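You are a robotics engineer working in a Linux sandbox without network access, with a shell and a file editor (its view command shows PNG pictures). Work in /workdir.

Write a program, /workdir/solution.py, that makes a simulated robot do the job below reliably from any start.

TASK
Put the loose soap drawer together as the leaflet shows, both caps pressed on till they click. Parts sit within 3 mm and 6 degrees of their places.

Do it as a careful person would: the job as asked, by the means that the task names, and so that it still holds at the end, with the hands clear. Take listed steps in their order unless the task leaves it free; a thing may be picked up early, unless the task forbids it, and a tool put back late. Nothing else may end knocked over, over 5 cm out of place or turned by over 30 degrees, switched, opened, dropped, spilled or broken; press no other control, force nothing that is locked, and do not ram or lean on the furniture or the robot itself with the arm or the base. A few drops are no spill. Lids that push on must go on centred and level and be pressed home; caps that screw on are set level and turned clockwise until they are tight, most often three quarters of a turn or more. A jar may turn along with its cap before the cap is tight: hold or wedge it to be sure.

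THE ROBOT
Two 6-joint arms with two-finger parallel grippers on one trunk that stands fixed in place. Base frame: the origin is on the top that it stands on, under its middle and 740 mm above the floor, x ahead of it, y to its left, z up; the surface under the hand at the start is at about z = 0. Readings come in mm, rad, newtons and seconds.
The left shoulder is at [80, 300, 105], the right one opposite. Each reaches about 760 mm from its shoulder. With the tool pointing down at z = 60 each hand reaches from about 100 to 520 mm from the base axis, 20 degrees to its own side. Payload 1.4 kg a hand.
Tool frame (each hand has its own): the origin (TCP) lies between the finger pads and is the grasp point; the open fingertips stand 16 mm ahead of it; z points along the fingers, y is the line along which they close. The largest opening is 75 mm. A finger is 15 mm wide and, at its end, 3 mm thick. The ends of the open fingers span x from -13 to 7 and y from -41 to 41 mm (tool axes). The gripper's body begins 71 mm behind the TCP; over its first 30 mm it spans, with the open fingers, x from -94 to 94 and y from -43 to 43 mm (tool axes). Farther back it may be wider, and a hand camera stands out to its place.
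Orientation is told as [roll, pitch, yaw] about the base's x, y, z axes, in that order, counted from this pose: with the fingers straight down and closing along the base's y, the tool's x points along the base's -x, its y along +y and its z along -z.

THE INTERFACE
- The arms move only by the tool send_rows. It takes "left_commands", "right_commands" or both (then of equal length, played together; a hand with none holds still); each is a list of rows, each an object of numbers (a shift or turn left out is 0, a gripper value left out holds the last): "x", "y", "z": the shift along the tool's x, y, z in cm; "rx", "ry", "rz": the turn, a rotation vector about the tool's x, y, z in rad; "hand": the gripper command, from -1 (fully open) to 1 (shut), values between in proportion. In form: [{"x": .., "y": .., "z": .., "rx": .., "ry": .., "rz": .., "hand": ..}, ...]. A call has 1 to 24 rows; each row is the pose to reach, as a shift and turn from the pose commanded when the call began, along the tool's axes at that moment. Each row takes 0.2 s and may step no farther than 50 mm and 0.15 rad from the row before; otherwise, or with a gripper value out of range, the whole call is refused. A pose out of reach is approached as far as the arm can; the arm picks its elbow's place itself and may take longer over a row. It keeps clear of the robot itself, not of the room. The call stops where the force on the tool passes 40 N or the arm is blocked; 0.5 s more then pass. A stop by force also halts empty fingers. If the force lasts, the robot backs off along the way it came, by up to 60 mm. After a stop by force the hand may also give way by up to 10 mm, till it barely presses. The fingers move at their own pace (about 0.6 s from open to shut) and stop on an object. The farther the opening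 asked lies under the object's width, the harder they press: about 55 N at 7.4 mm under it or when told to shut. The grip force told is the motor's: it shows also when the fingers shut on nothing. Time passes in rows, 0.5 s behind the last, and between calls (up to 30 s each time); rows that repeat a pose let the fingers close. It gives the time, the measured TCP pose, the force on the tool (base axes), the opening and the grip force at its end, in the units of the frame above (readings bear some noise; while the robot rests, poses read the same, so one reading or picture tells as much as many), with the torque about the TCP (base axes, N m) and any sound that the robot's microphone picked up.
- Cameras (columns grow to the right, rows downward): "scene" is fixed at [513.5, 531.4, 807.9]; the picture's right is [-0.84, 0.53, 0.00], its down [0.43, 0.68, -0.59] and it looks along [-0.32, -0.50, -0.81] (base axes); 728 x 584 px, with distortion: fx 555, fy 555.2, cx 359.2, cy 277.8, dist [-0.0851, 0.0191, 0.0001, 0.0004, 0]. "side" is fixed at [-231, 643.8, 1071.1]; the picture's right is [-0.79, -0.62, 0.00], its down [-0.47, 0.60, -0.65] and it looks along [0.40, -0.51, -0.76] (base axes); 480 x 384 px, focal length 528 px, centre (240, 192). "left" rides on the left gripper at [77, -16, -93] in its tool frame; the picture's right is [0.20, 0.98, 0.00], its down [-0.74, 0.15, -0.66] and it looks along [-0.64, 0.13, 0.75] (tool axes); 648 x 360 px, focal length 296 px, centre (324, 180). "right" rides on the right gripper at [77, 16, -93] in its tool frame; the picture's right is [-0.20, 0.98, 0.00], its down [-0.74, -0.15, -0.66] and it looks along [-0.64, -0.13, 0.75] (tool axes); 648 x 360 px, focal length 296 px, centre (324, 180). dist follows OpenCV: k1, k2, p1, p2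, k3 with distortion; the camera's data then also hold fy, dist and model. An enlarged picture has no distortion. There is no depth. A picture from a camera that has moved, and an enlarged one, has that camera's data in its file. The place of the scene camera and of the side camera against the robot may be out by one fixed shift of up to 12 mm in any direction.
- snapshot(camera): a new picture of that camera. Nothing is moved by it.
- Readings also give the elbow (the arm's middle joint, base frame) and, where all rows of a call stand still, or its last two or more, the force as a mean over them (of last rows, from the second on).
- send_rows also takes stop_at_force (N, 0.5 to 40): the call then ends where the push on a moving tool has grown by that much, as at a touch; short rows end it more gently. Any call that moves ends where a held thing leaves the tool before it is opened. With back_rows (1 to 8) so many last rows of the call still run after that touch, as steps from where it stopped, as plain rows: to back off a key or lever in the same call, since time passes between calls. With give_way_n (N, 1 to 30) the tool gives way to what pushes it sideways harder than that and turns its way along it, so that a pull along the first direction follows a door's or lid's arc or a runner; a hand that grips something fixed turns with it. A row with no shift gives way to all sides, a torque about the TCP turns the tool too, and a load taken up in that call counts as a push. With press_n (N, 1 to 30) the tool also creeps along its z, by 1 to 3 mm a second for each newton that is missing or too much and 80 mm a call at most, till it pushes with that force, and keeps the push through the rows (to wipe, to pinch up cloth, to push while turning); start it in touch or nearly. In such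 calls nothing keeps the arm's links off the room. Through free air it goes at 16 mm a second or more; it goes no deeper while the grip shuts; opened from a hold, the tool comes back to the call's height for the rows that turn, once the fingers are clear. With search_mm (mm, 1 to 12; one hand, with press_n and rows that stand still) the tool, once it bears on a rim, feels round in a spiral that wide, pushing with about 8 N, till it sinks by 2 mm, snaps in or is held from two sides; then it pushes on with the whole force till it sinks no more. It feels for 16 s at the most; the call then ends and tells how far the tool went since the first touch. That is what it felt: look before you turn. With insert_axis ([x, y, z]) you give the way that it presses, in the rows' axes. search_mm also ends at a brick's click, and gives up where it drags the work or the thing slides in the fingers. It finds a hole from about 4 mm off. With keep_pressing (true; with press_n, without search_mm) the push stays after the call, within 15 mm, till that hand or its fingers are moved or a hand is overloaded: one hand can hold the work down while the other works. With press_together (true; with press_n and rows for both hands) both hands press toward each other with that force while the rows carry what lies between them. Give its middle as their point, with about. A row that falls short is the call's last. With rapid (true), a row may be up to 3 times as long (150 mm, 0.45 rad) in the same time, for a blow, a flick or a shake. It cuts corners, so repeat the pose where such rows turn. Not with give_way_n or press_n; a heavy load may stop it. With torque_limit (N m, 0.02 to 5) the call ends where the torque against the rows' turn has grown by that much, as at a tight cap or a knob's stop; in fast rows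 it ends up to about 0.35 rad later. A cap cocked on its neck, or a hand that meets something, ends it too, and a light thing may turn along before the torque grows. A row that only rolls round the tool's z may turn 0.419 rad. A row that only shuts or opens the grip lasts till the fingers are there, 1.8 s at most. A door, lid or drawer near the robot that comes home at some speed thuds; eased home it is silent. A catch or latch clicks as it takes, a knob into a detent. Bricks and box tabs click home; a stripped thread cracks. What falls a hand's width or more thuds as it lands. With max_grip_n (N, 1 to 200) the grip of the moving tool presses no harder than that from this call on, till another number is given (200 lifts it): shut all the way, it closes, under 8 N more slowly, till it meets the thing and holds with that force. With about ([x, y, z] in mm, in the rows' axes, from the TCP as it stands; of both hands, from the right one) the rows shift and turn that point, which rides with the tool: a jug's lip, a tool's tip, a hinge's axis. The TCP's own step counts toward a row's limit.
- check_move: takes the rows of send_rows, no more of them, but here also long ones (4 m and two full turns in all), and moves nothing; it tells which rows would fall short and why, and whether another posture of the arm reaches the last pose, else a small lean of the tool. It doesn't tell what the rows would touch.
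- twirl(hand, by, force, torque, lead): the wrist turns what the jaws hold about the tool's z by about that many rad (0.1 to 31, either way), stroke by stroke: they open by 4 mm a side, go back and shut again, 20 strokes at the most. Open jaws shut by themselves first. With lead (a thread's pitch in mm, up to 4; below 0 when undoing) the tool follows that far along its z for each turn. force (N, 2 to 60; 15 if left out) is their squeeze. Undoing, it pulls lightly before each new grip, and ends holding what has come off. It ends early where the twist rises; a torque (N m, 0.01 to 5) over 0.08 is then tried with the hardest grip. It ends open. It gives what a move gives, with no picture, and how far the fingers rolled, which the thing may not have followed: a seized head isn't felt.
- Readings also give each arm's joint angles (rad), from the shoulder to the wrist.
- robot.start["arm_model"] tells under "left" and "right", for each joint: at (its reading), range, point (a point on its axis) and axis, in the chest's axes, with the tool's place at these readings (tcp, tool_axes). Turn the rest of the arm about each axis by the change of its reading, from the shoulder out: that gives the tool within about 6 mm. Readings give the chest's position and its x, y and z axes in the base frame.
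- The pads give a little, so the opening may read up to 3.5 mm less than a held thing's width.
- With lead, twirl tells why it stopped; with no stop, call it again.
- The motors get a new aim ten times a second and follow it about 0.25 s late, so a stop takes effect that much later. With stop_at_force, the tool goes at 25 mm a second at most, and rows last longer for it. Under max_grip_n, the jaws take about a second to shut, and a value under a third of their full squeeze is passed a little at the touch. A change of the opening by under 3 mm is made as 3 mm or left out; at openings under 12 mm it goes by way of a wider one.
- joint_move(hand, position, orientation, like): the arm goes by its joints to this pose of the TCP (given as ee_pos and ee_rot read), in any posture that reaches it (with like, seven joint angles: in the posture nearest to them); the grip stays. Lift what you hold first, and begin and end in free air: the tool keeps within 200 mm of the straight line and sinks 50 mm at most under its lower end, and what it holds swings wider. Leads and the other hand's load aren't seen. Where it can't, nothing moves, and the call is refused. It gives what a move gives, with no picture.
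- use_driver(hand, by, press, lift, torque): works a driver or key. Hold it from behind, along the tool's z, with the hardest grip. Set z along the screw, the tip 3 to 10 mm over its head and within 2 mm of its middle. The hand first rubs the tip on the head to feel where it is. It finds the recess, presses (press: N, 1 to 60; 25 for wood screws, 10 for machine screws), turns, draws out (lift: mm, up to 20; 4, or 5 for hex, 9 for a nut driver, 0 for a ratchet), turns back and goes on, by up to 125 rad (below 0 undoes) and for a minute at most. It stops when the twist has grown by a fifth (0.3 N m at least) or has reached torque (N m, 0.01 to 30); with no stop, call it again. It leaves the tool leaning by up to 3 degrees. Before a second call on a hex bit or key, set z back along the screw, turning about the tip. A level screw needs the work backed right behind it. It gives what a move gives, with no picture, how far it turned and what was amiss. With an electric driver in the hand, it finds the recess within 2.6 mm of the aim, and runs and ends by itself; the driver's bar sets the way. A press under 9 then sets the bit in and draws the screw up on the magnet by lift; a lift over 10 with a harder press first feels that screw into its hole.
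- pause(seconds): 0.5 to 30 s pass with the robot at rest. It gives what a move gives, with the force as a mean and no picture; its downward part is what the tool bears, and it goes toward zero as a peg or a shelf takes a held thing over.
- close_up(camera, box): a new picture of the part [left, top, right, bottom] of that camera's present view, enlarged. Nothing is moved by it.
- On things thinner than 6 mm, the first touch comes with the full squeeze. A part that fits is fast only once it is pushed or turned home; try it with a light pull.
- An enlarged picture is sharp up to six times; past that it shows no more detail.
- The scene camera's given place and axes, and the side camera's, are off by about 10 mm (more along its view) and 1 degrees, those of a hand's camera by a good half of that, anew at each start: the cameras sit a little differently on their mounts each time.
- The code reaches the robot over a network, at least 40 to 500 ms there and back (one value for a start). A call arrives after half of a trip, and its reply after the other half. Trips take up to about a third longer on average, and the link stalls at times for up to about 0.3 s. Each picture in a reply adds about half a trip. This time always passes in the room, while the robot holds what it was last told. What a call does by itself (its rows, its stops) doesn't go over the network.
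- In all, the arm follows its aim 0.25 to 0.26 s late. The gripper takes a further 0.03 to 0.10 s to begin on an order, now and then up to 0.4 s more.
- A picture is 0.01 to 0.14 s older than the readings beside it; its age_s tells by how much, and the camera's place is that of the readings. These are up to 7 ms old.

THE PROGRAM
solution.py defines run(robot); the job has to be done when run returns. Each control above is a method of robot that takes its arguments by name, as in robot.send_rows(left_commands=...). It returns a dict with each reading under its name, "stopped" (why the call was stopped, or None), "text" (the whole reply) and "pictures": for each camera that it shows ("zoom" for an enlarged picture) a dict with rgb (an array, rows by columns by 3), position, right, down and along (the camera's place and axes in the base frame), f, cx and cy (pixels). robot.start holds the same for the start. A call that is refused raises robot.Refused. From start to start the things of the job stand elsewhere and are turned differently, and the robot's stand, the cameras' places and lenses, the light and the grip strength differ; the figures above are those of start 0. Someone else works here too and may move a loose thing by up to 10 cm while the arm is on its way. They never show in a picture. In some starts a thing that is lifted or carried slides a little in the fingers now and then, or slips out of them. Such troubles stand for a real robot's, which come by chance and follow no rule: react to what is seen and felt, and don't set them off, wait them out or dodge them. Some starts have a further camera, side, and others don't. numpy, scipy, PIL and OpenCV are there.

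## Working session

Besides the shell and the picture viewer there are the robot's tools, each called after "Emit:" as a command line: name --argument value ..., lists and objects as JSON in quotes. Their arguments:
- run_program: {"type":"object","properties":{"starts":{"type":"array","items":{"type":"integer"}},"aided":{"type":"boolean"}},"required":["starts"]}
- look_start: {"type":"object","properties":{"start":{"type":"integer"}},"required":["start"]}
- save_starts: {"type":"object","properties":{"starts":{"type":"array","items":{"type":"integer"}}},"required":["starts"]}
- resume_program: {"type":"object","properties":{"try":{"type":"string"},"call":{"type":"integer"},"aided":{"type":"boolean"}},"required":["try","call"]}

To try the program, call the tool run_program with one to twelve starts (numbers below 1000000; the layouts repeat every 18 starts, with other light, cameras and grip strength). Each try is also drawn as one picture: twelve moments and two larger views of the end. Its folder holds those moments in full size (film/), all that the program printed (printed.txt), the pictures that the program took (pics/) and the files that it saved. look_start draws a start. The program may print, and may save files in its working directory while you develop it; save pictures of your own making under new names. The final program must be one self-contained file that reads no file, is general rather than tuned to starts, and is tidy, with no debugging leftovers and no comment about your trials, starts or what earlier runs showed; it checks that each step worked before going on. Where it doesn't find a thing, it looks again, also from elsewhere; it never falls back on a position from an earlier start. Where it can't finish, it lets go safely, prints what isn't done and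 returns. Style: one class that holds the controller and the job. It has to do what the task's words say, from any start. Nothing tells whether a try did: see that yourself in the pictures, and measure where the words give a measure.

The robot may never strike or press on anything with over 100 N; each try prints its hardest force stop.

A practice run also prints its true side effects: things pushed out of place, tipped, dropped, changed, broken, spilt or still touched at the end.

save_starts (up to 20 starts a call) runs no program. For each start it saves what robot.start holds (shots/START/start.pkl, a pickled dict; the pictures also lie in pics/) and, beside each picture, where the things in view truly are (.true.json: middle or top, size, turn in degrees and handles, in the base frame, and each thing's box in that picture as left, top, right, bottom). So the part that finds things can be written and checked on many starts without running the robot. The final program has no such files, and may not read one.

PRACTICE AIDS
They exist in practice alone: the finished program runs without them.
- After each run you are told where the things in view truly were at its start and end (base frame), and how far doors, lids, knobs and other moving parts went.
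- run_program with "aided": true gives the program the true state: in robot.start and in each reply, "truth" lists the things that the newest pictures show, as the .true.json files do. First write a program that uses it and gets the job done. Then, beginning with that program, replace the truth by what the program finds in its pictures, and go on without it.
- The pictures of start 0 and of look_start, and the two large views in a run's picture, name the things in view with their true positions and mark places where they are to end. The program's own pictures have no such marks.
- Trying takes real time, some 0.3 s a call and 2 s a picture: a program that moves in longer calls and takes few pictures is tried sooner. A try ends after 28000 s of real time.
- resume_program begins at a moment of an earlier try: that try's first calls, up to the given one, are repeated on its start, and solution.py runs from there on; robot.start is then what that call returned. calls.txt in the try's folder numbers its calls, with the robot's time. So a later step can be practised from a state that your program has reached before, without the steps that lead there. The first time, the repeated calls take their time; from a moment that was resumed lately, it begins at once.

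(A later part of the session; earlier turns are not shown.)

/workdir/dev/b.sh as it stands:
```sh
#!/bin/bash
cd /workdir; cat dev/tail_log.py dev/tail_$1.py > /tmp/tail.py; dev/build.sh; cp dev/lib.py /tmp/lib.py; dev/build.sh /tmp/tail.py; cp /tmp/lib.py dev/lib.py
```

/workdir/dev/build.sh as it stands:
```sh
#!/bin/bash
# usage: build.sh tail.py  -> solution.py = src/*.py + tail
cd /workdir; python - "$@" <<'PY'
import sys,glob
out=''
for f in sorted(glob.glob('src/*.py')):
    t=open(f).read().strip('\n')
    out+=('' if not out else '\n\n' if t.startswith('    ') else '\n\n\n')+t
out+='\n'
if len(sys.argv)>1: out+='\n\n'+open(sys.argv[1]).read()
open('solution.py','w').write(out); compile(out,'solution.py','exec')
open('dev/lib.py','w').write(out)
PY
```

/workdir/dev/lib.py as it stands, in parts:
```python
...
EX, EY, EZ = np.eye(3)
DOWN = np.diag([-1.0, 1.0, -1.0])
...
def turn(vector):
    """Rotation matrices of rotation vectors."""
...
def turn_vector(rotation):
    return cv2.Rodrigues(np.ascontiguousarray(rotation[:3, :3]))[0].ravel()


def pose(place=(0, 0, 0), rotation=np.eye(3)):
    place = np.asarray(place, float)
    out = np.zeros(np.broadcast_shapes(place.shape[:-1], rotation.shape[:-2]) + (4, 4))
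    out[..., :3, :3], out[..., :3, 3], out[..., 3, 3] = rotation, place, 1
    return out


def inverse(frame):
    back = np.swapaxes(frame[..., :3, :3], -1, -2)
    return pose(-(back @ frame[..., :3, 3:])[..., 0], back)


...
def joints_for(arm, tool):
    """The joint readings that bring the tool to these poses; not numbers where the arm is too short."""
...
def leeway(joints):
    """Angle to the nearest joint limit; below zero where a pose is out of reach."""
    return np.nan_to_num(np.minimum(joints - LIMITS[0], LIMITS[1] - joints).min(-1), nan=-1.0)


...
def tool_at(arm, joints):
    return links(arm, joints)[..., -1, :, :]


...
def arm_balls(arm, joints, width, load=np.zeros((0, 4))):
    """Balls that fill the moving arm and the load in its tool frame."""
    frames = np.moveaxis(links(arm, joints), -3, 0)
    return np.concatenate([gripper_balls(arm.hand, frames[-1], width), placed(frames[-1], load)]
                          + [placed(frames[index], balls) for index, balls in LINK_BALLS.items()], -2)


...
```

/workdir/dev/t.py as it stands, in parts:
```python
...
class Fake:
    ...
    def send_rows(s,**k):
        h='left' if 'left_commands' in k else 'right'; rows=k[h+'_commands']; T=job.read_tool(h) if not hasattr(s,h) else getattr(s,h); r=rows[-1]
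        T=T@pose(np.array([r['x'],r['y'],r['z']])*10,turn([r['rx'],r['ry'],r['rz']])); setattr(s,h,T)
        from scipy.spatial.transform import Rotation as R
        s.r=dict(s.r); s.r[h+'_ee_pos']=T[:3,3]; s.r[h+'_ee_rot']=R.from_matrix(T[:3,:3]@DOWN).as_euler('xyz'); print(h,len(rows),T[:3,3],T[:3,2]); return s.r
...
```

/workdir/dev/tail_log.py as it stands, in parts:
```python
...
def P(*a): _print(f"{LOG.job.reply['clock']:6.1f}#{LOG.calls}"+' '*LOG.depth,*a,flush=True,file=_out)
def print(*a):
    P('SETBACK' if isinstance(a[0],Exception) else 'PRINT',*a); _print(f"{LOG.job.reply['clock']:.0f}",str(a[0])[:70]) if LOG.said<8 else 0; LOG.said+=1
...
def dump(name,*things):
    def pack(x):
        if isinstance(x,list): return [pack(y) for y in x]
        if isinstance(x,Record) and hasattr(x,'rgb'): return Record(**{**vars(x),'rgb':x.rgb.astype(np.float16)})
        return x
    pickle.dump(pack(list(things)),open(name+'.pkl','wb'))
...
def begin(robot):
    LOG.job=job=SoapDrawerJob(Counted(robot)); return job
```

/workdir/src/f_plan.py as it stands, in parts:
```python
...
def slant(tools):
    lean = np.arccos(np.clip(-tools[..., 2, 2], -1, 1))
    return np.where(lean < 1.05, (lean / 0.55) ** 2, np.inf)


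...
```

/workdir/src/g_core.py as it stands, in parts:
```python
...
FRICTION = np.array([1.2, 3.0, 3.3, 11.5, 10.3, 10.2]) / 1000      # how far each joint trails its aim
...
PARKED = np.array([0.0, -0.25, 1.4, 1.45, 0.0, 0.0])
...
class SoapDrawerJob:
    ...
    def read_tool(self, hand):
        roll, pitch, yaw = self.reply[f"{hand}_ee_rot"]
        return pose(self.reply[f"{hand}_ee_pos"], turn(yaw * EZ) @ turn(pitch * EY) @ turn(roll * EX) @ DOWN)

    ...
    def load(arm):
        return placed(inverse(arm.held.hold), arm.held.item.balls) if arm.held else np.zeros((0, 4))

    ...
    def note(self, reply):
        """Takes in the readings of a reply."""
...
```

```bash
cd /workdir; grep -n "siphon" runs/015_start3/log.txt | head -2; sed -n '/inspected softener/,$p' runs/015_start3/log.txt | cut -c1-250 | head -150
```

```text
2:  73.6#25 surveyed [('long d', 0.81), ('liquid', 0.66), ('short ', 0.78), ('soften', 0.84), ('siphon', 0.79), ('prewas', 0.67), ('releas', 0.69), ('level ', 0.86), ('front ', 0.9)]
130: 379.4#205   i26 siphon cap 0.92/196 lead 31
 303.3#159  inspected softener cup [ -39.8 -155.2    0.2][ 0.2 -0.1 -0. ] 0.92 103
 303.3#159  misfit softener cup [ -3.8 135.8   0.2]
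 303.3#159   way softener cup left insert 1.0 0.0
 303.3#159  take left softener cup [-19.   2.  54.] [ 0.   -0.17 -0.98] 6.0
 314.8#163   m21 ['l', 'l'] 0.90/700 moved 0.7 [ -40.  -154.9    0.3][-0.2 -0.   0.1] [0.9, 0.9]
 318.5#164   glide l [-1.1 -2.8  2.7] [-0.5 -0.  -0.3] F [ 1.8 -1.5  0.9]  {'stop_at_force': 10} 
 318.5#165   m22 ['l'] 0.91/401 moved 0.3 [ -40.2 -154.9    0.2][-0.2 -0.2  0.1] [0.9]
 320.6#166   glide l [-1.2 -1.4  1.3] [-0.3  0.1 -0.4] F [ 1.9 -1.9  0.7]   
 322.3#167   glide l [-0.7 -0.1 -0.8] [0.2 0.1 0. ] F [ 1.5 -2.   0.5]   
 324.4#168   glide l [-0.   0.1  0.1] [ 0.  -0.  -0.1] F [-1.3 -1.1  0.9]  {'stop_at_force': 10} 
 326.2#169  got 5.3
 328.5#170  glide l [ 0.1 -2.2  0.1] [-0.2 -0.2 -0.1] F [-1.3  2.  -1.1] [ -40.6 -152.4   18. ][-0.   0.1  0.4] {'pace': 5, 'stop_at_force': 25} 
 328.5#170   way softener cup left insert 0.6 0.0
 328.5#170  insert
 336.4#178   m23 ['l', 'r', 'l', 'r'] 0.89/1121 moved 1.3 [ 34.5 -44.7  68.9][0.2 0.7 0.1] [0.86, 0.83, 0.86, 0.83]
 340.9#179   glide l [-2.9  1.3  0.7] [0.  0.6 0.2] F [ 1.2 -2.1 -0.2] [ 41.2 -45.2  64.5][-0.  -0.6 -0.2] {'stop_at_force': 10} 
 340.9#183   m24 ['l', 'r', 'l', 'r'] 0.89/1111 moved 1.8 [ 39.9 -45.9  63.6][ 0.  -0.3 -0.1] [0.87, 0.84, 0.87, 0.84]
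 340.9#183   lower
 345.0#184    glide l [-0.1  1.5  0.7] [ 0.3 -0.1 -0. ] F [-0.6 -0.6 -1.4] [ 37.7 -45.6  61.8][-0.3  0.1  0. ] {'stop_at_force': 8} 
 346.7#185    glide l [-0.4 -1.4  0.1] [-0.5 -0.   0.2] F [-0.3 -1.  -1.1] [ 38.1 -42.   62.4][ 0.5 -0.  -0.2] {'stop_at_force': 8} 
 348.4#186    glide l [ 0.7  2.2 -0.1] [ 0.4 -0.1 -0.1] F [ 1.8 -1.1 -0.3] [ 36.9 -46.3  62.6][-0.4  0.1  0.1] {'stop_at_force': 8} 
 350.2#187    glide l [ 0.  -1.8 -0.9] [-0.2 -0.2  0.1] F [ 0.  -1.2  0. ] [ 37.5 -41.9  63.4][ 0.2  0.2 -0.1] {'stop_at_force': 8} 
 351.9#188    glide l [-1.4  0.6  1. ] [-0.1  0.4 -0. ] F [ 1.  -0.6 -0.3] [ 39.4 -44.3  61.6][ 0.1 -0.4  0. ] {'stop_at_force': 8} 
 353.5#189    glide l [ 0.8 -0.4 -0.8] [ 0.1 -0.3 -0. ] F [-0.7  0.1 -1.8] [ 36.5 -43.5  63.2][-0.1  0.3  0. ] {'stop_at_force': 8} 
 355.9#190    glide l [0.  0.1 0.4] [-0.2 -0.2 -0.1] F [ 1.8 -1.8 -1.3] [ 37.5 -43.7  54.5][0.2 0.2 0.1] {'learn': 0.2, 'stop_at_force': 8} 
 358.2#191    glide l [-0.4 -0.2  1.4] [-0.  -0.2 -0.2] F [ 1.2 -2.2 -0.1] [ 37.9 -43.5  45.9][0.  0.2 0.2] {'learn': 0.2, 'stop_at_force': 8} 
 361.8#192    glide l [ 0.6 -0.7 -0.7] [-0.1  0.   0.2] F [ 0.1 -0.1  0.2] [ 37.1 -43.1   4.7][ 0.1 -0.  -0.2] {'learn': 0.2, 'stop_at_force': 8} 
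 361.8#192   let_go
 365.9#194    glide l [-1.3  0.  -0.4] [0.3 0.3 0.1] F [-2.   1.  -0.8]   
 365.9#194   check
 365.9#198    m25 ['l', 's', 'l', 's'] 0.83/831 moved 1.8 [ 38.7 -43.6   4.3][-0.7 -0.   0.1] [0.8, 0.85, 0.8, 0.85]
 365.9#198  misfit softener cup [0.3 1.2 0.7]
 379.4#205   i26 siphon cap 0.92/196 lead 31
 379.4#205  inspected siphon cap [  10.2 -220.3   -0.2][ -0.   -0.3 140.8] 0.92 31
 379.4#205  misfit siphon cap [-16.4 185.1   0.9]
 379.4#205   way siphon cap right insert 1.1 0.0
 379.4#205  take right siphon cap [ 2.  3. 41.] [-0.17 -0.3  -0.94] 19
 393.1#210   m27 ['r', 'r'] 0.96/146 moved 0.5 [  10.3 -220.3   -0.6][ -0.   -0.2 140.9] [0.93, 0.93]
 397.0#211   glide r [0.8 0.1 0.5] [-0.1  0.1 -0. ] F [-0.4  0.1  0.7]  {'stop_at_force': 10} 
 397.0#212   m28 ['r'] 0.95/96 moved 0.7 [  10.6 -220.2   -0.8][  0.4   0.2 140.9] [0.97]
 399.2#213   glide r [-2.2 -0.7 -0.4] [-0.2  0.6  0.2] F [-0.9 -0.6 -0.8]   
 400.8#214   glide r [2.4 0.1 0. ] [ 0.1 -0.6 -0.2] F [-0.5 -0.2 -0.5]   
 402.4#215   glide r [0.9 0.6 0.6] [ 0.2 -0.1  0. ] F [ 0.2 -0.4  0. ]   
 404.4#216   glide r [ 0.1 -1.5 -0.8] [-0.3  0.1 -0.2] F [-0.5 -0.6 -0.3]  {'stop_at_force': 10} 
 406.0#217   glide r [-0.2  0.2  0.6] [ 0.4  0.1 -0. ] F [0.1 0.2 0.1]   
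 407.6#218  got 18.1
 410.0#219  glide r [ 0.9 -0.  -0.5] [ 0.  -0.2 -0.3] F [ 0.   0.1 -1.6] [   9.5 -220.2   17.7][  0.3   0.8 141.3] {'pace': 5, 'stop_at_force': 25} 
 410.0#219   way siphon cap right insert 0.6 0.0
 410.0#219  insert
 422.0#227   m29 ['r', 'l', 's'] 0.86/210 moved 1.1 [ 63.5 -39.5  69.9][ -0.3  -0.5 168.1] [0.78, 0.9, 0.86]
 427.0#228   glide r [0.4 1.  2.7] [ 0.6 -0.1  0.4] F [2.1 1.7 0.8] [ 63.3 -44.7  42.6][ -0.1   1.8 164.6] {'stop_at_force': 10} 
 427.0#231   m30 ['r', 'l', 's'] 0.75/203 moved 1.4 [ 63.2 -44.6  41.2][ -0.1   1.8 164.6] [0.77, 0.8, 0.83]
 427.0#231   lower
 430.6#232    glide r [-0.5 -0.5 -0.1] [-0.  -0.2  0.1] F [0.1 0.7 1. ] [ 64.1 -42.9  42.9][  0.2   1.  165. ] {'stop_at_force': 8} 
 432.8#233    glide r [0.3 0.9 1.5] [ 0.5 -0.3 -0.2] F [0.1 0.1 0.2] [ 63.2 -44.7  33.7][  0.1   1.8 165.3] {'learn': 0.2, 'stop_at_force': 8} 
 432.8#233    push
 432.8#234     TEXT ['heard: snap'] ['left_mean force', 'right_mean force', "right joints allow a turn about the tool's z of", 'heard']
 437.7#234   pushed False "clock: 437.7\nleft_ee_pos: [450.3, 121.3, 129.6]\nleft_ee_rot: [0.88, 0.932, 2.463]\nleft_contact_force: [-1.3, 0.0, 0.0]\nleft_mean force: [-1.46, -0.15, 0.2]\nleft_ft_torque: [0.06, -0.02, 0.0]\nleft_width: 0.0\nleft_grip
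 437.7#234   let_go
 443.4#236    glide r [-5.2 -2.2 15.4] [ 0.4 -0.1  0.1] F [-2.3 -1.3 -0.9]   
 443.4#236   check
 443.4#239    m31 ['r', 'l', 's'] 0.76/214 moved 9.4 [ 63.2 -44.3  16.4][  1.    1.1 160.6] [0.75, 0.76, 0.78]
 443.4#239  misfit siphon cap [0.1 1.  0.9]
 443.4#239  press
 457.3#243   glide l [ 2.  -1.4  0.9] [-0.3 -0.9  0.3] F [ 1.7 -0.6  1.8]   
 458.9#244   glide l [ 2.  -1.3  1. ] [-0.2 -0.5 -0. ] F [1.  0.  1.6]   
 460.6#245   glide l [-0.6  0.   0. ] [ 0.   0.2 -0.2] F [-2.7  0.7 -0.5]   
 460.6#245    push
 465.4#246   pushed False "clock: 465.4\nleft_ee_pos: [405.2, 8.3, 81.1]\nleft_ee_rot: [-0.159, 0.138, 1.028]\nleft_contact_force: [-1.1, 8.2, 27.2]\nleft_mean force: [-1.09, 7.05, 25.07]\nleft_ft_torque: [0.27, -0.07, 0.01]\nleft_width: 0.0\nleft_gr
 467.6#247   glide l [-4.8  0.6 15.8] [-1.2  1.1  0.2] F [-1.7  1.1 -0.9]   
 467.6#247   check
 467.6#248    m32 ['l'] 0.73/95 moved 1.9 [ 63.6 -45.6  16.1][  0.3  -0.1 160.8] [0.72]
 467.6#248  misfit siphon cap [-0.2  2.5  0.9]
 467.6#248  press
 480.3#252   glide l [ 0.9 -1.7  0.8] [-0.9 -0.  -0.2] F [ 1.4 -0.6  3.2]   
 482.0#253   glide l [ 0.9 -1.4  0.8] [-0.9 -0.  -0.1] F [0.2 0.7 2.5]   
 483.7#254   glide l [ 1.1 -1.4  0.9] [-0.5  0.3  0. ] F [-0.1 -0.9  2.7]   
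 485.2#255   glide l [3.1 2.2 0.9] [ 0.7 -0.7  0.5] F [-1.4  0.  -0.5]   
 486.8#256   glide l [-0.7  2.4 -0.1] [ 0.1  0.3 -0.1] F [-0.8  1.2  0. ]   
 486.8#256    push
 491.6#257   pushed False "clock: 491.6\nleft_ee_pos: [405.0, 1.8, 82.6]\nleft_ee_rot: [0.143, 0.08, -2.613]\nleft_contact_force: [-7.1, 1.5, 26.2]\nleft_mean force: [-7.11, -0.09, 25.23]\nleft_ft_torque: [-0.01, 0.25, 0.0]\nleft_width: 0.0\nleft_gri
 493.9#258   glide l [-2.   0.8 15.7] [-0.  -1.  -0.4] F [-1.6  0.9  0.1]   
 493.9#258   check
 493.9#260    m33 ['l', 's'] 0.64/154 moved 1.6 [ 63.9 -44.1  15.7][  0.   -0.6 160.7] [0.62, 0.79]
 493.9#260  misfit siphon cap [-0.5  1.1  1.2]
 501.3#264  SETBACK the right arm fell short
 501.3#264  get_clear
 503.7#265   glide l [-1.7 -0.7  6.5] [-0.2 -0.1 -0.1] F [-0.8  1.7 -0.1]  {'stop_at_force': 15} 
 503.7#265  SETBACK a move was refused: row 1 steps farther than a row can; nothing moved
 503.7#265  get_clear
 509.1#269  SETBACK the right arm fell short
 509.1#269  get_clear
 509.1#269  SETBACK a move was refused: row 1 steps farther than a row can; nothing moved
 509.1#269  get_clear
 514.6#273  SETBACK the right arm fell short
 514.6#273  get_clear
 514.6#273  SETBACK a move was refused: row 1 steps farther than a row can; nothing moved
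 514.6#273  get_clear
 526.1#280   i34 prewash sieve 0.81/273 lead 72
 526.1#280  inspected prewash sieve [ -61.7 -333.6   -0.6][  1.9 -29.7 167.3] 0.81 72
 526.1#280  misfit prewash sieve [ -6.2 298.7  22.5]
 526.1#280   way prewash sieve right insert 3.8 0.0
 526.1#280  take right prewash sieve [-0. -5. 52.] [ 0.    0.5  -0.87] 12.0
 530.5#283   m35 ['r', 'r'] 0.91/201 moved 1.5 [ -61.9 -333.2   -1.7][  2.9 -30.1 167.2] [0.93, 0.93]
 534.5#284   glide r [-2.3  2.7  0. ] [0.3 0.5 0.1] F [-1.2  1.6  0.4]  {'stop_at_force': 10} 
 534.5#285   m36 ['r'] 0.87/129 moved 0.2 [ -61.9 -333.3   -1.7][  3.  -29.9 167.3] [0.9]
 536.6#286   glide r [-1.2  0.1  0.3] [0.1 0.1 0.2] F [-0.1 -0.7  0.6]   
 538.6#287   glide r [-0.5  1.1  1.1] [-0.   0.   0.2] F [ 1.   0.5 -0.1]  {'stop_at_force': 10} 
 540.2#288   glide r [ 1.9  0.2 -1.3] [-0.1 -0.3  0.1] F [-0.8  0.2  0.2]   
 541.9#289   glide r [-1.9  0.1  0.5] [0.2 0.4 0.2] F [ 0.4 -0.4  0. ]   
 543.5#290   glide r [ 2.  -0.2  0. ] [-0.  -0.5  0.3] F [ 0.5  0.9 -0.4]   
 545.1#291   glide r [-2.9  0.6 -0.3] [-0.1  0.6  0.2] F [-0.7  1.   0. ]   
 546.8#292   glide r [ 1.6  0.2 -0.1] [ 0.  -0.4 -0. ] F [ 0.1 -1.   0.7]   
 548.6#293  got 11.0
 550.9#294  glide r [ 1.3  0.4 -0.8] [-0.1 -0.4 -0.2] F [ 0.6 -0.2 -0.4] [ -65.8 -333.3   17.3][  4.1 -30.  167.3] {'pace': 5, 'stop_at_force': 25} 
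 550.9#294   way prewash sieve right insert 1.8 0.0
 550.9#294  insert
 572.8#304   m37 ['r', 'l', 's'] 0.77/443 moved 1.8 [-58.5 -41.8  71.2][ 0.  -0.3  0.3] [0.74, 0.77, 0.7]
 577.3#305   glide r [-1.5  0.5  2.5] [0.1 0.2 0.2] F [-2.  -1.  -1.2] [-55.6 -44.4  62.5][-0.1 -0.2 -0.2] {'stop_at_force': 10} 
 577.3#308   m38 ['r', 'l', 's'] 0.82/428 moved 1.2 [-56.3 -43.7  62.7][ 0.  -0.2  0. ] [0.74, 0.78, 0.71]
 577.3#308   lower
 580.7#309    glide r [0.6 1.  1.7] [ 0.2 -0.1 -0.1] F [-1.5 -0.2  0. ] [-57.9 -45.   60.8][-0.2  0.1  0.1] {'stop_at_force': 8} 
 582.3#310    glide r [ 0.2 -1.8 -1.1] [-0.1  0.   0.1] F [-0.5 -1.1 -0.4] [-57.3 -42.   63.6][ 0.1 -0.  -0.1] {'stop_at_force': 8} 
 583.9#311    glide r [-1.5  0.5 -0.2] [-0.1  0.   0.2] F [ 0.3 -0.2 -0.2] [-55.7 -44.2  62.7][ 0.1 -0.  -0.2] {'stop_at_force': 8} 
 585.6#312    glide r [-0.4  0.   1.2] [ 0.1  0.  -0.1] F [ 0.5  1.2 -0.4] [-56.8 -43.9  61.3][-0.1 -0.   0.1] {'stop_at_force': 8} 
 587.8#313    glide r [ 0.8 -0.   0.6] [-0.2  0.  -0. ] F [1.8 1.3 0.5] [-57.9 -43.6  54.4][ 0.2 -0.1  0. ] {'learn': 0.2, 'stop_at_force': 8} 
 589.4#314    glide r [-0.8  0.5 -0.8] [-0.   0.2  0.1] F [0.  0.5 0.2] [-56.3 -44.3  55.6][ 0.  -0.2 -0.1] {'stop_at_force': 8} 
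 591.1#315    glide r [-0.3 -0.2 -0. ] [ 0.1 -0.1  0.1] F [-1.   0.  -0.1] [-57.  -43.8  54.8][-0.1  0.1 -0.1] {'stop_at_force': 8} 
 592.7#316    glide r [-0.5  0.1 -7.4] [-0.3  0.2 -0. ] F [-1.4 -0.8  1.4] [-56.5 -43.7  54.7][ 0.3 -0.2  0. ] {'learn': 0.2, 'stop_at_force': 8} stopped in row 4 (right hand): the force on the tool changed by as much as was asked; the commanded pose
 594.3#317    glide r [ 0.2 -0.3  0.8] [ 0.  -0.  -0.1] F [ 0.7  0.1 -0.2] [-56.7 -43.4  57.9][ 0.3 -0.2  0.1]  
 594.3#320    m39 ['r', 'l', 's'] 0.79/422 moved 1.5 [-55.5 -44.   57.5][-0.  -0.3 -0.1] [0.71, 0.79, 0.73]
 598.0#321    glide r [ 0.5 -2.9  0.1] [-0.4 -0.4 -0.3] F [-1.8 -1.1 -0.4] [-58.  -40.6  54.7][0.4 0.3 0.3] {'stop_at_force': 8} 
 599.7#322    glide r [-0.5 -0.5  0.2] [-0.1 -0.1  0. ] F [ 0.5  1.3 -0.1] [-56.7 -43.3  54.7][ 0.1  0.1 -0. ] {'stop_at_force': 8} 
 602.0#323    glide r [ 0.7  0.1 -0.7] [-0.2  0.1 -0. ] F [ 1.8  1.4 -0.2] [-57.8 -43.7  48. ][ 0.2 -0.1  0. ] {'learn': 0.2, 'stop_at_force': 10} 
 605.8#324    glide r [ 0.2 -0.1 -0.7] [-0.1  0.4 -0.1] F [-0.1  0.5  0.2] [-57.  -43.6   4.7][ 0.1 -0.4  0.1] {'learn': 0.2, 'stop_at_force': 10} 
 605.8#324   let_go
 609.9#326    glide r [ 1.7  1.3 -0.3] [ 0.1 -0.  -0.2] F [-1.2 -0.2 -0.8]   
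 609.9#326   check
 609.9#329    m40 ['l', 'r', 's'] 0.68/149 moved 1.5 [-56.3 -43.5   5.1][-0.2 -0.9  1.1] [0.75, 0.71, 0.71]
 609.9#329  misfit prewash sieve [1.1 0.7 1.4]
 621.2#335   i41 release catch 0.86/177 lead 21
 621.2#335  inspected release catch [ -91.  -263.3   -0.4][-0.2 -1.7 17.4] 0.86 21
 621.2#335  misfit release catch [-38.4 338.9   1.7]
 621.2#335   way release catch left insert 2.5 0.0
 621.2#335  take left release catch [ 1.  5. 24.] [-0.13 -0.48 -0.87] 18
 633.0#340   m42 ['l', 'l'] 0.85/149 moved 0.8 [ -90.7 -264.    -0.3][-2.2 -0.6 17.4] [0.92, 0.92]
 636.6#341   glide l [-1.5 -1.4  1.6] [-0.2 -0.3 -0.3] F [-1.5  2.3 -0.8]  {'stop_at_force': 10} 
 636.6#342   m43 ['l'] 0.77/93 moved 0.3 [ -90.7 -264.1   -0.2][-2.9 -0.3 17.5] [0.89]
 638.7#343   glide l [ 0.2 -0.4  0.9] [-0.3 -0.1 -0. ] F [ 0.3 -2.6  1. ]   
 640.7#344   glide l [-1.1  0.6 -3.2] [ 0.3  0.2 -0.1] F [-1.   0.6  0.1]  {'stop_at_force': 10} 
```

```bash
cd /workdir && grep -h "pushed" runs/015_start3/log.txt | head -1 | fold -w 250; grep -h "stopped in row" runs/015_start3/log.txt | head -1 | cut -c150-900;  sed -n '/got 17/,$p' runs/015_start3/log.txt | grep -v "^  " | cut -c1-200 | head -32; grep -h TEXT runs/015_*/log.txt | cut -c1-250 | sort | uniq | head -20
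```

```text
 289.6#150   pushed False "clock: 289.6\nleft_ee_pos: [320.3, 9.4, 91.4]\nleft_ee_rot: [0.136, -0.033, -2.536]\nleft_contact_force: [-3.2, 1.1, 14.4]\nleft_mean force: [-3.2, 0.47, 14.62]\nleft_ft_torque: [0.06, 0.03, 0.0]\nleft_width: 0.0\nleft_grip
_force: 41.4\nleft_joint angles: [0.937, 0.321, 0.0, 1.588, 1.098, 1.534, -1.593]\nleft_elbow: [121.0, 217.0, 355.1]\nright_ee_pos: [302.4, -298.6, 289.1]\nright_ee_rot: [0.0, -0.548, 0.0]\nright_contact_force: [0.2, -1.0, -0.6]\nright_mean force: [-
0.26, -0.09, -0.49]\nright_ft_torque: [-0.03, 0.03, 0.02]\nright_width: 0.0\nright_grip_force: 43.0\nright_joint angles: [0.007, -0.243, 0.0, 1.386, 1.45, 1.574, 0.005]\nright_elbow: [17.0, -299.9, 361.0]\nleft joints allow a turn about the tool's z 
of: [0.349, -3.84]\nchest position: [0.1, -0.0, 104.9]\nchest axes: [[1.0, 0.0, 0.0002], [0.0, 1.0, 0.0], [-0.0002, 0.0, 1.0]]"
ped in row 13 (left hand): the force on the tool changed by as much as was asked; the commanded pose now lies on the row's line, as far along as the tool got
 432.8#234     TEXT ['heard: snap'] ['left_mean force', 'right_mean force', "right joints allow a turn about the tool's z of", 'heard']
 444.9#275     TEXT ['heard: snap'] ['left_mean force', 'right_mean force', "right joints allow a turn about the tool's z of", 'heard']
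 707.7#384     TEXT ['heard: snap'] ['left_mean force', 'right_mean force', "left joints allow a turn about the tool's z of", 'heard']
```

```bash
cd /workdir && sed -n '/inspected siphon/,$p' runs/015_start4/log.txt | cut -c1-190 | head -100
```

```text
 337.3#213  inspected siphon cap [   9.6 -220.2   -0.1][ -0.4  -0.1 147.8] 0.93 34
 345.5#217   look_about ['front panel']
 351.5#221   look_about ['front panel']
 357.7#225   look_about ['front panel']
 374.4#231   look_about ['front panel']
 387.4#236  misfit siphon cap [-16.4 182.9   2.2]
 387.4#236   way siphon cap right insert 0.8 0.0
 387.4#236  take right siphon cap [ 1.  1. 42.] [-0.12 -0.12 -0.98] 19
 392.8#239   m27 ['r', 'r'] 0.93/145 moved 0.6 [  10.1 -219.9   -0.3][ -0.7  -0.4 147.9] [0.86, 0.86]
 396.1#240   glide r [ 0.3  1.4 -0. ] [ 0.1 -0.1  0.4] F [ 0.7 -0.3  0.9]  {'stop_at_force': 10} 
 396.1#241   m28 ['r'] 0.94/92 moved 0.7 [  10.5 -219.8   -0.5][ -0.4  -0.2 147.9] [0.93]
 397.7#242   glide r [-1.1  1.3 -1.4] [0.2 0.5 0.2] F [-1.1  0.7 -0.7]   
 399.2#243   glide r [1.6 0.4 0.4] [-0.2 -0.4 -0.2] F [-1.  -0.9 -0.4]   
 401.1#244   glide r [-2.  -0.2  0.7] [-0.1  0.2  0.3] F [-0.9  0.1  1.6]  {'stop_at_force': 10} 
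 402.5#245   glide r [1.8 0.  1. ] [ 0.4 -0.4  0. ] F [ 1.3  0.2 -0.7]   
 404.0#246   glide r [-2.7 -1.8 -1.5] [-0.2  0.3 -0. ] F [-0.3 -0.8  0.7]   
 405.4#247   glide r [-0.7  0.3  0.9] [-0.1 -0.1 -0. ] F [0.9 1.5 0. ]   
 406.8#248  got 17.6
 408.9#249  glide r [ 3.4  2.  -0.2] [ 0.3 -0.5 -0.1] F [-0.2 -0.2 -1.3] [   6.6 -221.8   17.7][  0.2   0.2 148.1] {'pace': 5, 'stop_at_force': 25} 
 408.9#249   way siphon cap right insert 0.6 0.0
 408.9#249  insert
 423.6#258   m29 ['r', 'l', 's'] 0.80/188 moved 1.4 [ 65.8 -43.2  68.2][ -1.2   2.8 155.6] [0.82, 0.84, 0.82]
 427.3#259   glide r [0.2 1.7 2.6] [ 0.3 -0.2  0.3] F [2.1 0.5 0.5] [ 61.7 -47.8  42.7][ -0.6   3.2 149.6] {'stop_at_force': 10} 
 427.3#262   m30 ['r', 'l', 's'] 0.67/160 moved 1.8 [ 61.  -47.4  41.8][ -1.8   3.2 149.6] [0.77, 0.81, 0.82]
 427.3#262   lower
 429.8#263    glide r [ 2.4  1.7 -1.7] [-0.1 -0.6 -0.2] F [-1.7 -0.9 -0.1] [ 59.4 -47.1  44.5][ -0.    2.8 150. ] {'stop_at_force': 8} 
 431.5#264    glide r [-1.6 -2.1  0.4] [-0.2  0.5  0.3] F [0.9 0.4 0.8] [ 64.6 -43.9  42.5][ -1.5   2.5 149.5] {'stop_at_force': 8} 
 433.0#265    glide r [2.9 2.8 1.7] [ 0.3 -1.  -0.1] F [-0.6  0.2  0.8] [ 58.4 -48.5  41.2][  0.4   3.5 149.9] {'stop_at_force': 8} 
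 434.8#266    glide r [-2.5 -1.2 -1.1] [-0.2  0.6  0.2] F [-0.3 -0.4 -0.8] [ 65.5 -44.9  44. ][ -1.7   2.4 149.6] {'stop_at_force': 8} 
 436.4#267    glide r [3.4 0.9 1.2] [ 0.3 -0.7 -0.2] F [ 0.2  0.2 -0.9] [ 58.4 -46.5  41.6][ -0.    3.4 150.1] {'stop_at_force': 8} 
 438.1#268    glide r [-2.5 -0.4  0.4] [-0.   0.5  0. ] F [-0.6 -1.2 -0.8] [ 65.3 -45.9  42.5][ -1.5   2.7 149.8] {'stop_at_force': 8} 
 440.2#269    glide r [-0.5 -1.2 -3.1] [-0.5  0.7 -0. ] F [-1.2 -2.8  1.2] [ 63.5 -44.5  38.5][ -1.7   2.1 149.9] {'learn': 0.2, 'stop_at_force': 8} 
 441.6#270    glide r [ 1.5  0.5 -1.2] [-0.  -0.4  0.1] F [-0.9 -0.7  0.1] [ 61.6 -44.8  43.7][ -1.1   2.1 149.8]  
 441.6#273    m31 ['r', 'l', 's'] 0.72/152 moved 2.4 [ 62.8 -46.4  44.8][ -1.4   2.2 149.9] [0.78, 0.82, 0.82]
 444.9#274    glide r [-0.9  0.1 -0. ] [-0.1  0.2  0.2] F [-1.4 -1.1  0. ] [ 63.4 -46.1  35.4][ -1.1   2.6 149.7] {'learn': 0.2, 'stop_at_force': 10} 
 444.9#274    push
 444.9#275     TEXT ['heard: snap'] ['left_mean force', 'right_mean force', "right joints allow a turn about the tool's z of", 'heard']
 449.6#275   pushed False "clock: 449.6\nleft_ee_pos: [337.5, 46.2, 146.6]\nleft_ee_rot: [0.921, 0.061, -2.489]\nleft_contact_force: [0.6, -0.6, 0.8]\nleft_mean force: [0.85, -0.55, 0.5]\nle
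 449.6#275   let_go
 453.2#277    glide r [-2.9 -1.9 15.3] [ 0.2 -0.2  0.1] F [-1.9 -1.7 -0.7]   
 453.2#277   check
 453.2#278    m32 ['r'] 0.68/105 moved 5.6 [ 63.1 -45.7  15. ][  0.3   2.1 147.5] [0.71]
 453.2#278  misfit siphon cap [-1.3  1.   1. ]
 453.2#278  press
 467.7#283   glide r [ 1.8 -0.1  0.9] [ 0.2 -0.4 -0. ] F [0.6 1.5 5.7]   
 469.1#284   glide r [0.7 1.1 1. ] [ 0.2 -0.4  0.1] F [-0.9  0.2 -0.4]   
 470.5#285   glide r [1.2 0.7 1.2] [ 0.1 -0.2  0. ] F [-0.3  0.4  1.6]   
 471.9#286   glide r [0.5 1.2 1. ] [ 0.2 -0.4  0.1] F [-3.2 -2.6 -2.3]   
 471.9#286    push
 476.6#287   pushed False "clock: 476.6\nleft_ee_pos: [299.2, 300.7, 286.5]\nleft_ee_rot: [0.005, -0.536, 0.005]\nleft_contact_force: [-0.4, -0.5, -0.6]\nleft_mean force: [-0.48, -0.21, -1.1
 478.6#288   glide r [-0.1 -1.4 15.5] [-0.5 -1.2  0.2] F [-4.  -2.1 -1.2]   
 478.6#288   check
 478.6#289    m33 ['r'] 0.68/86 moved 6.8 [ 65.9 -41.8  19.5][ -2.6   0.3 147.1] [0.55]
 478.6#289  misfit siphon cap [3.1 4.7 2.3]
 478.6#289   way siphon cap right insert 1.2 0.0
 478.6#289  take right siphon cap [-1.  3. 41.] [ 0.09 -0.33 -0.94] 19
 482.7#290  SETBACK the right arm fell short
 482.7#290  get_clear
 482.7#290  misfit siphon cap [3.1 4.7 2.3]
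 482.7#290   way siphon cap right insert 1.4 0.0
 482.7#290  take right siphon cap [-1.  2. 42.] [ 0.09 -0.15 -0.98] 19
 485.5#293   m34 ['r', 'r'] 0.75/121 moved 6.0 [ 64.6 -41.3  14.1][ -0.1  -2.7 148.2] [0.68, 0.68]
 489.4#294   glide r [ 0.  -0.8  1.3] [-0.6  0.1 -0. ] F [-0.6  0.1 -0.9]  {'stop_at_force': 10} 
 489.4#295   m35 ['r'] 0.68/72 moved 1.0 [ 64.  -41.1  14.8][  0.3  -3.  148.2] [0.66]
 491.1#296   glide r [ 1.2  0.6 -1.2] [ 0.1 -0.2 -0. ] F [-2.6 -1.  -0.9]   
 493.0#297   glide r [-2.  -1.  -0.3] [-0.  0.  0.] F [-0.1  1.   1.8]  {'stop_at_force': 10} 
 494.5#298   glide r [-0.4  0.5  2. ] [-0.2  0.   0.6] F [1.9 0.1 0.5]   
 495.9#299   glide r [ 0.3  2.  -1. ] [ 0.5  0.  -0.1] F [ 0.5 -0.5  0. ]   
 497.3#300   glide r [-0.4 -0.8  2. ] [-0.3  0.   0.1] F [0.8 0.5 0. ]   
 498.7#301   glide r [0.1 1.5 0.1] [ 0.3 -0.1  0.1] F [0.5 0.5 0.3]   
 500.1#302  got 17.8
 502.9#303  glide r [-0.7  1.4 -1.9] [ 0.2 -0.2  0.2] F [-0.9 -1.6 -1.9] [ 63.6 -42.6  49.7][  0.8  -2.6 148.1] {'pace': 5, 'stop_at_force': 25} 
 502.9#303   way siphon cap right insert 0.9 0.0
 502.9#303  insert
 510.5#310   m36 ['r', 'l', 's'] 0.45/192 moved None [ 63.6 -46.2  66.3][-2.1  1.5 89.8] [0.41, 0.45, 0.54]
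 510.5#310  SETBACK the siphon cap is not seen where it should be
 510.5#310  get_clear
 510.5#310   way siphon cap right insert 0.9 0.0
 510.5#310  insert
 519.9#317   m37 ['r', 'l', 's'] 0.54/183 moved 3.0 [ 57.5 -43.9  66.9][-0.6  4.8 97.2] [0.55, 0.39, 0.62]
 524.0#318   glide r [-2.2 -3.9 -3.2] [-1.5  0.6  0.2] F [2.  1.4 6.2] [ 65.6 -41.3  48.5][-1.3 -0.1 89.6] {'stop_at_force': 10} 
 524.0#321   m38 ['r', 'l', 's'] 0.37/245 moved None [ 65.6 -41.3  48.5][-1.3 -0.1 89.6] [0.47, 0.51, 0.67]
 524.0#321  SETBACK the siphon cap is not seen where it should be
 524.0#321  get_clear
 527.4#322   glide r [-2.6 -0.1  0.3] [0.1 0.5 0.2] F [-1.4 -0.4 -0.8] [ 68.5 -41.6  66.3][-1.8 -0.3 89.4] {'pace': 5, 'stop_at_force': 25} 
 527.4#322   way siphon cap right insert 0.8 0.0
 527.4#322  insert
 541.5#330   m39 ['r', 'l', 's'] 0.36/179 moved None [ 62.8 -46.6  64.8][-2.3  1.3 59.8] [0.36, 0.37, 0.51]
 541.5#330  SETBACK the siphon cap is not seen where it should be
 541.5#330  get_clear
 541.5#330   way siphon cap right insert 1.4 0.0
 541.5#330  insert
 555.4#338   m40 ['r', 'l', 's'] 0.38/178 moved None [ 61.7 -46.9  68.6][-2.1  1.  45.1] [0.39, 0.37, 0.51]
 555.4#338  SETBACK the siphon cap is not seen where it should be
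 555.4#338  get_clear
 555.4#338   way siphon cap right insert 0.8 0.0
 555.4#338  insert
 570.3#346   m41 ['r', 'l', 's'] 0.52/185 moved 7.9 [ 56.5 -49.5  70. ][  1.1  19.7 121. ] [0.47, 0.42, 0.61]
 573.2#347   glide r [  0.3  -3.2 -24.4] [11.5 -6.7 -1.9] F [-2.2 -1.6 -0.2] [ 57.  -49.9  70.2][  0.7  18.3 121.1] {'stop_at_force': 10} stopped in row 3 (right hand): the force on the tool
 573.2#350   m42 ['r', 'l', 's'] 0.53/180 moved 0.7 [ 56.5 -49.4  70.3][  2.   18.2 121.1] [0.45, 0.37, 0.59]
```

```bash
cd /workdir && cat > dev/tail_f.py <<'E'
def run(robot):
    job=begin(robot); rng=np.random.default_rng(1); log=[]
    for arm,sd in zip(job.arms,(1,-1)):
        N=arm.nominal; S=Record(C=job.read_tool(arm.hand),q=arm.joints.copy())
        def go(qs,tag):
            T=tool_at(N,np.array(qs)); mv=inverse(S.C)@T
            rows=[dict(zip(("x","y","z","rx","ry","rz"),np.r_[m[:3,3]/10,turn_vector(m)].tolist())) for m in mv]
            q0=arm.joints
            job.note(robot.send_rows(**{arm.hand+'_commands':rows})); S.C=T[-1]; S.q=np.array(qs[-1])
            log.append((arm.hand,tag,q0,S.q,arm.joints,job.reply['stopped']))
            if np.abs(S.q-arm.joints).max()>0.05: P(S.q,arm.joints,job.reply['text'])
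        for n in range(12):
            while True:
                T=pose(rng.uniform([230,0,125],[470,330,150])*[1,sd,1],turn(np.r_[rng.normal(size=2)*0.35,0])@turn(rng.uniform(-1.8,1.8)*EZ)@DOWN); q=joints_for(N,T)
                if leeway(q)>0.1 and slant(T)<2.5 and arm_balls(N and arm,q,75)[:,2].min()>95: break
            go(np.linspace(S.q,q,24)[1:],-1)
            for k in range(10):
                s=rng.choice([-1,1],6); want=arm.joints+s*rng.uniform(0.002,0.008,6)
                go([want+s*FRICTION]*4,n)
        go(np.linspace(S.q,PARKED,24)[1:],-1)
    pickle.dump(log,open('data.pkl','wb'))
E
dev/b.sh f
```

```text
(no output)
```

Emit:
run_program --starts '[3,4]'

```text
start 3: the program ran to its end; ended at 528 s after 266 calls; force stops 0; side effects: none; picture: runs/016_start3/film.png
truly, at the start (base frame, mm): long divider middle [332.0, 204.0, 40.0], turned -89.0 degrees; short divider middle [390.0, 310.0, 40.0], turned -89.0 degrees; liquid gate middle [310.0, 308.0, 40.0], turned -89.0 degrees; softener cup middle [309.0, -97.0, 39.0], turned -89.0 degrees; prewash sieve middle [292.0, -284.0, 35.0], turned -100.0 degrees; level float middle [143.0, 254.0, 11.0], turned -157.0 degrees; drawer front panel middle [444.0, -159.0, 47.0], turned -89.0 degrees; siphon cap middle [360.0, -161.0, 33.0], turned -89.0 degrees; release catch middle [260.0, -206.0, 22.0], turned 57.0 degrees; soap drawer middle [346.0, 59.0, 42.0], turned -89.0 degrees; soap drawer parts board middle [336.0, 59.0, 12.0], turned -89.0 degrees; soap drawer leaflet middle [599.0, 90.0, 133.0], turned -92.0 degrees; small yellow t-shirt middle [260.0, 544.0, 30.0], its own corners (two of the hem, then the upper outer ends) [[207.0, 527.0, 1.0], [218.0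, 590.0, 1.0], [240.0, 639.0, 1.0], [305.0, 528.0, 1.0]], the middle of its top edge [247.0, 595.0, 33.0], 21% lying open
truly, at the end (base frame, mm): long divider middle [332.0, 204.0, 40.0], turned -89.0 degrees; short divider middle [390.0, 310.0, 40.0], turned -89.0 degrees; liquid gate middle [310.0, 308.0, 40.0], turned -89.0 degrees; softener cup middle [309.0, -97.0, 39.0], turned -89.0 degrees; prewash sieve middle [292.0, -284.0, 35.0], turned -100.0 degrees; level float middle [143.0, 254.0, 11.0], turned -157.0 degrees; drawer front panel middle [444.0, -159.0, 47.0], turned -89.0 degrees; siphon cap middle [360.0, -161.0, 33.0], turned -89.0 degrees; release catch middle [260.0, -206.0, 22.0], turned 57.0 degrees; hand towel middle [104.0, -535.0, 433.0], its own corners [[-17.0, -541.0, 305.0], [222.0, -543.0, 307.0], [220.0, -520.0, 315.0], [-14.0, -530.0, 316.0]], 6% lying open; soap drawer middle [346.0, 59.0, 42.0], turned -89.0 degrees; small yellow t-shirt middle [260.0, 544.0, 30.0], its own corners (two of the hem, then the upper outer ends) [[207.0, 527.0, 1.0], [218.0, 590.0, 1.0], [240.0, 639.0, 1.0], [305.0, 528.0, 1.0]], the middle of its top edge [247.0, 595.0, 33.0], 21% lying open; soap drawer parts board middle [336.0, 59.0, 12.0], turned -89.0 degrees; soap drawer leaflet middle [599.0, 90.0, 133.0], turned -92.0 degrees

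start 4: the program ran to its end; ended at 479 s after 266 calls; force stops 0; side effects: none; picture: runs/016_start4/film.png
truly, at the start (base frame, mm): long divider middle [295.0, 140.0, 40.0], turned -83.0 degrees; short divider middle [341.0, 252.0, 40.0], turned -83.0 degrees; liquid gate middle [261.0, 242.0, 40.0], turned -83.0 degrees; softener cup middle [268.0, -182.0, 39.0], turned 6.0 degrees; prewash sieve middle [309.0, -318.0, 38.0], turned 1.0 degrees; level float middle [116.0, 173.0, 11.0], turned 62.0 degrees; drawer front panel middle [445.0, -208.0, 47.0], turned -83.0 degrees; siphon cap middle [362.0, -219.0, 33.0], turned -83.0 degrees; release catch middle [395.0, -274.0, 22.0], turned 53.0 degrees; small yellow t-shirt middle [186.0, 471.0, 30.0], its own corners (two of the hem, then the upper outer ends) [[135.0, 448.0, 1.0], [139.0, 512.0, 1.0], [156.0, 563.0, 1.0], [233.0, 459.0, 1.0]], the middle of its top edge [168.0, 520.0, 33.0], 21% lying open; soap drawer middle [324.0, -2.0, 42.0], turned -83.0 degrees; soap drawer parts board middle [314.0, -3.0, 12.0], turned -83.0 degrees; soap drawer leaflet middle [585.0, -21.0, 133.0], turned -84.0 degrees
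truly, at the end (base frame, mm): long divider middle [295.0, 140.0, 40.0], turned -83.0 degrees; short divider middle [341.0, 252.0, 40.0], turned -83.0 degrees; liquid gate middle [261.0, 242.0, 40.0], turned -83.0 degrees; softener cup middle [268.0, -182.0, 39.0], turned 6.0 degrees; prewash sieve middle [309.0, -318.0, 38.0], turned 1.0 degrees; level float middle [116.0, 173.0, 11.0], turned 62.0 degrees; drawer front panel middle [445.0, -208.0, 47.0], turned -83.0 degrees; siphon cap middle [362.0, -219.0, 33.0], turned -83.0 degrees; release catch middle [395.0, -274.0, 22.0], turned 53.0 degrees; small yellow t-shirt middle [186.0, 471.0, 30.0], its own corners (two of the hem, then the upper outer ends) [[135.0, 448.0, 1.0], [139.0, 512.0, 1.0], [156.0, 563.0, 1.0], [233.0, 459.0, 1.0]], the middle of its top edge [168.0, 520.0, 33.0], 21% lying open; hand towel middle [148.0, -619.0, 433.0], its own corners [[29.0, -637.0, 305.0], [266.0, -614.0, 307.0], [261.0, -591.0, 315.0], [31.0, -626.0, 316.0]], 6% lying open; soap drawer middle [324.0, -2.0, 42.0], turned -83.0 degrees; soap drawer parts board middle [314.0, -3.0, 12.0], turned -83.0 degrees; soap drawer leaflet middle [585.0, -21.0, 133.0], turned -84.0 degrees
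```

```bash
cd /workdir && cat runs/016_start*/log.txt | head -30; cat > dev/fr5.py <<'E'
import pickle,numpy as np,sys,glob
np.set_printoptions(precision=1,suppress=True,linewidth=200)
A=[]
for f in sorted(glob.glob('runs/016*/data.pkl')):
    L=pickle.load(open(f,'rb'))
    for hand in('left','right'):
        for n in range(12):
            M=[l for l in L if l[0]==hand and l[1]==n]
            q0,c,q=(np.array([l[i] for l in M]) for i in(2,3,4)); s=np.sign(c-q0); e=(c-q)*1000
            r=[np.linalg.lstsq(np.c_[s[:,j],np.ones(10)],e[:,j],rcond=None)[0] for j in range(6)]; r=np.array(r)
            sd=(e-s*r[:,0]-r[:,1]).std(0); pitch=q[0,1:4].sum()-np.pi
            A.append(np.r_[r[:,0],r[:,1],sd,q[0],pitch])
            if 'start4' in f: print(hand[0],'F',r[:,0],'b',r[:,1],'q',q[0],round(pitch,2))
A=np.array(A); print('F',A[:,:6].reshape(4,12,6).mean(1),'sdF',A[:,:6].std(0),'b',A[:,6:12].reshape(4,12,6).mean(1),'sdb',A[:,6:12].std(0),'res',A[:,12:18].mean(0),sep='\n')
for j in range(6): print(j,np.round([np.corrcoef(A[:,j],x)[0,1] for x in list(A[:,18:].T)+[np.abs(A[:,22]),np.abs(A[:,24])]],2).tolist(),np.round([np.corrcoef(A[:,6+j],x)[0,1] for x in A[:,18:].T],2).tolist())
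E
python dev/fr5.py
```

```text
l F [ 0.1  3.5 -0.5  6.3  7.6 10.3] b [ 0.5 -2.8  4.8 -0.7  2.3 -0.7] q [-0.3  0.1  1.7  1.4  0.2 -0. ] 0.06
l F [ 0.4  1.4 -0.5 10.   8.2  9.2] b [ 1.1  0.6  0.6 -1.  -2.2 -2. ] q [-0.7 -0.1  1.9  1.  -0.1  1. ] -0.29
l F [ 0.1  2.9  1.4  5.9  7.6 10.5] b [-0.1  1.2 -2.6  2.7  0.7  0.9] q [-0.8  0.1  1.7  1.4  0.3 -0.5] 0.08
l F [1.  1.9 2.2 7.8 9.7 8.9] b [-1.2  4.  -6.2  4.2  2.9  2.5] q [-1.3  0.2  1.7  1.1  0.4 -0.6] -0.2
l F [ 1.   1.7 -0.4  8.8  9.2 10.3] b [-0.5  0.9 -1.2  0.1 -0.2  0.5] q [-1.2  0.3  1.5  1.4  0.5 -0.4] 0.08
l F [-0.3  2.8  0.5  7.3  9.3  9. ] b [ 0.2 -1.8 -1.8  2.   1.1 -0.3] q [-0.3  0.2  1.7  1.   0.7  1.6] -0.28
l F [-0.9  2.4  1.8  7.   9.   9.2] b [-3.5 -3.7  4.9 -4.8  0.6  4.5] q [-0.4 -0.2  1.9  1.2 -0.4 -0.6] -0.18
l F [1.9 1.8 0.4 5.9 5.8 8.2] b [-1.9  0.8  0.9 -2.6  2.   0.1] q [-0.2 -0.   1.7  1.2  0.1  1.1] -0.2
l F [-0.2  2.3  2.2  6.9  7.7  8.3] b [-2.1 -3.   0.4  2.6  1.5  3.1] q [-0.2 -0.1  1.9  1.4  0.1  1.3] 0.04
l F [-0.1  0.5  0.9  7.3  8.8  9.5] b [-5.2  2.6 -4.7  4.5  2.3  4.2] q [-0.3 -0.2  2.   1.   0.3 -0.4] -0.28
l F [1.1 2.9 0.9 5.  8.5 8.8] b [-0.7  1.3 -1.6  0.5  2.   0.3] q [-0.9  0.4  1.3  1.4  0.4  0.2] -0.04
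l F [0.6 0.5 1.7 8.9 8.8 8.9] b [-2.5  1.8 -4.   2.2  1.4  2.4] q [-0.4 -0.3  2.1  1.1  0.  -0.9] -0.25
r F [ 1.4  5.  -5.5  7.2  7.1  7.2] b [-0.6  1.8 -3.1  0.6 -1.2  0.6] q [ 0.8  0.6  1.   1.4 -0.  -0.1] -0.18
r F [0.2 5.3 0.  4.  8.6 9.7] b [-0.  -2.   3.3 -4.7  1.1  0.8] q [ 0.7  0.5  1.2  1.4  0.2 -1.1] -0.04
r F [1.  0.7 1.2 6.2 5.4 8.1] b [ 1.3 -2.9  2.8 -1.8 -0.8 -1.7] q [ 0.1 -0.1  1.8  1.  -0.1 -0.4] -0.41
r F [-0.7  2.3  0.1  6.  10.1  8.9] b [ 0.5  0.8 -0.4 -0.9  0.7 -0. ] q [ 0.7  0.1  1.6  1.3 -0.2 -0.4] -0.13
r F [ 1.2  3.5  2.5 10.2  7.9  9. ] b [-1.5 -1.1  0.7  2.4 -0.2  1. ] q [ 0.6  0.4  1.4  0.9 -0.  -1.6] -0.47
r F [1.5 2.7 0.5 3.8 6.5 7.7] b [ 1.1 -3.5  5.2 -3.  -2.6 -2. ] q [ 0.4 -0.1  1.9  1.3 -0.3 -0.1] -0.01
r F [0.2 3.3 2.5 5.1 7.8 9.3] b [-0.5 -1.9  3.3 -3.2 -2.  -0.9] q [ 0.5 -0.1  1.9  1.3 -0.1  0.9] -0.03
r F [1.2 1.5 2.4 5.4 7.3 8.3] b [-0.9 -2.1  6.3 -6.6  0.1  0.1] q [ 0.4 -0.2  1.9  1.4 -0.  -1.3] -0.02
r F [1.4 2.6 0.3 4.8 7.6 8.2] b [-2.1 -3.8  8.1 -9.1  0.7  1.7] q [ 0.8  0.1  1.8  0.9 -0.5 -1.3] -0.42
r F [-0.1  2.8  1.   6.8  7.4  7.7] b [-0.4 -2.8  5.6 -4.9 -1.2  0.8] q [ 0.5 -0.1  1.9  1.3 -0.3 -0.4] -0.07
r F [-0.4  3.3  2.1  6.   9.5  8.6] b [-5.8  1.  -0.6 -5.5  0.2  6.6] q [ 0.2 -0.3  2.   1.2 -0.4 -0.2] -0.23
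r F [0.6 4.8 0.6 9.5 7.8 7.8] b [-0.4  0.5  3.1 -4.6  0.1  0.2] q [ 0.6  0.1  1.8  0.5  0.  -1.4] -0.66
F
[[1.1 2.6 2.2 7.  7.9 7.7]
 [1.  2.6 1.7 6.9 6.9 7.8]
 [0.4 2.1 0.9 7.3 8.3 9.2]
 [0.6 3.1 0.7 6.3 7.7 8.4]]
sdF
[0.8 1.2 1.4 1.6 1.2 1.1]
b
[[-1.3 -1.2  1.7 -1.9  1.9  0.6]
 [ 0.7 -0.3 -0.2 -0.7 -0.8 -0.7]
 [-1.3  0.2 -0.9  0.8  1.2  1.3]
 [-0.8 -1.3  2.9 -3.4 -0.4  0.6]]
sdb
[1.7 1.9 3.  2.7 1.6 1.9]
res
[1.8 2.3 3.  2.7 2.2 2.5]
0 [0.04, 0.05, -0.09, -0.15, 0.01, -0.05, -0.24, -0.23, 0.2] [0.23, 0.35, -0.32, 0.01, 0.01, -0.03, 0.0]
1 [0.25, 0.6, -0.55, -0.14, 0.05, -0.13, -0.18, -0.05, 0.21] [-0.22, 0.13, -0.1, -0.13, 0.18, -0.04, -0.13]
2 [-0.16, -0.35, 0.35, -0.1, -0.03, -0.01, -0.05, -0.0, 0.05] [0.2, -0.12, 0.12, 0.1, -0.26, -0.11, 0.13]
3 [-0.19, 0.02, 0.02, -0.53, 0.06, -0.17, -0.55, -0.26, 0.6] [-0.29, 0.18, -0.15, 0.03, 0.39, 0.09, 0.04]
4 [-0.32, 0.08, -0.01, 0.0, 0.26, 0.05, 0.1, 0.62, -0.1] [-0.57, 0.06, -0.03, 0.11, 0.57, 0.08, 0.16]
5 [-0.23, 0.2, -0.16, 0.17, 0.21, -0.08, 0.23, 0.08, -0.16] [-0.17, -0.2, 0.19, 0.03, -0.04, -0.14, 0.05]
```

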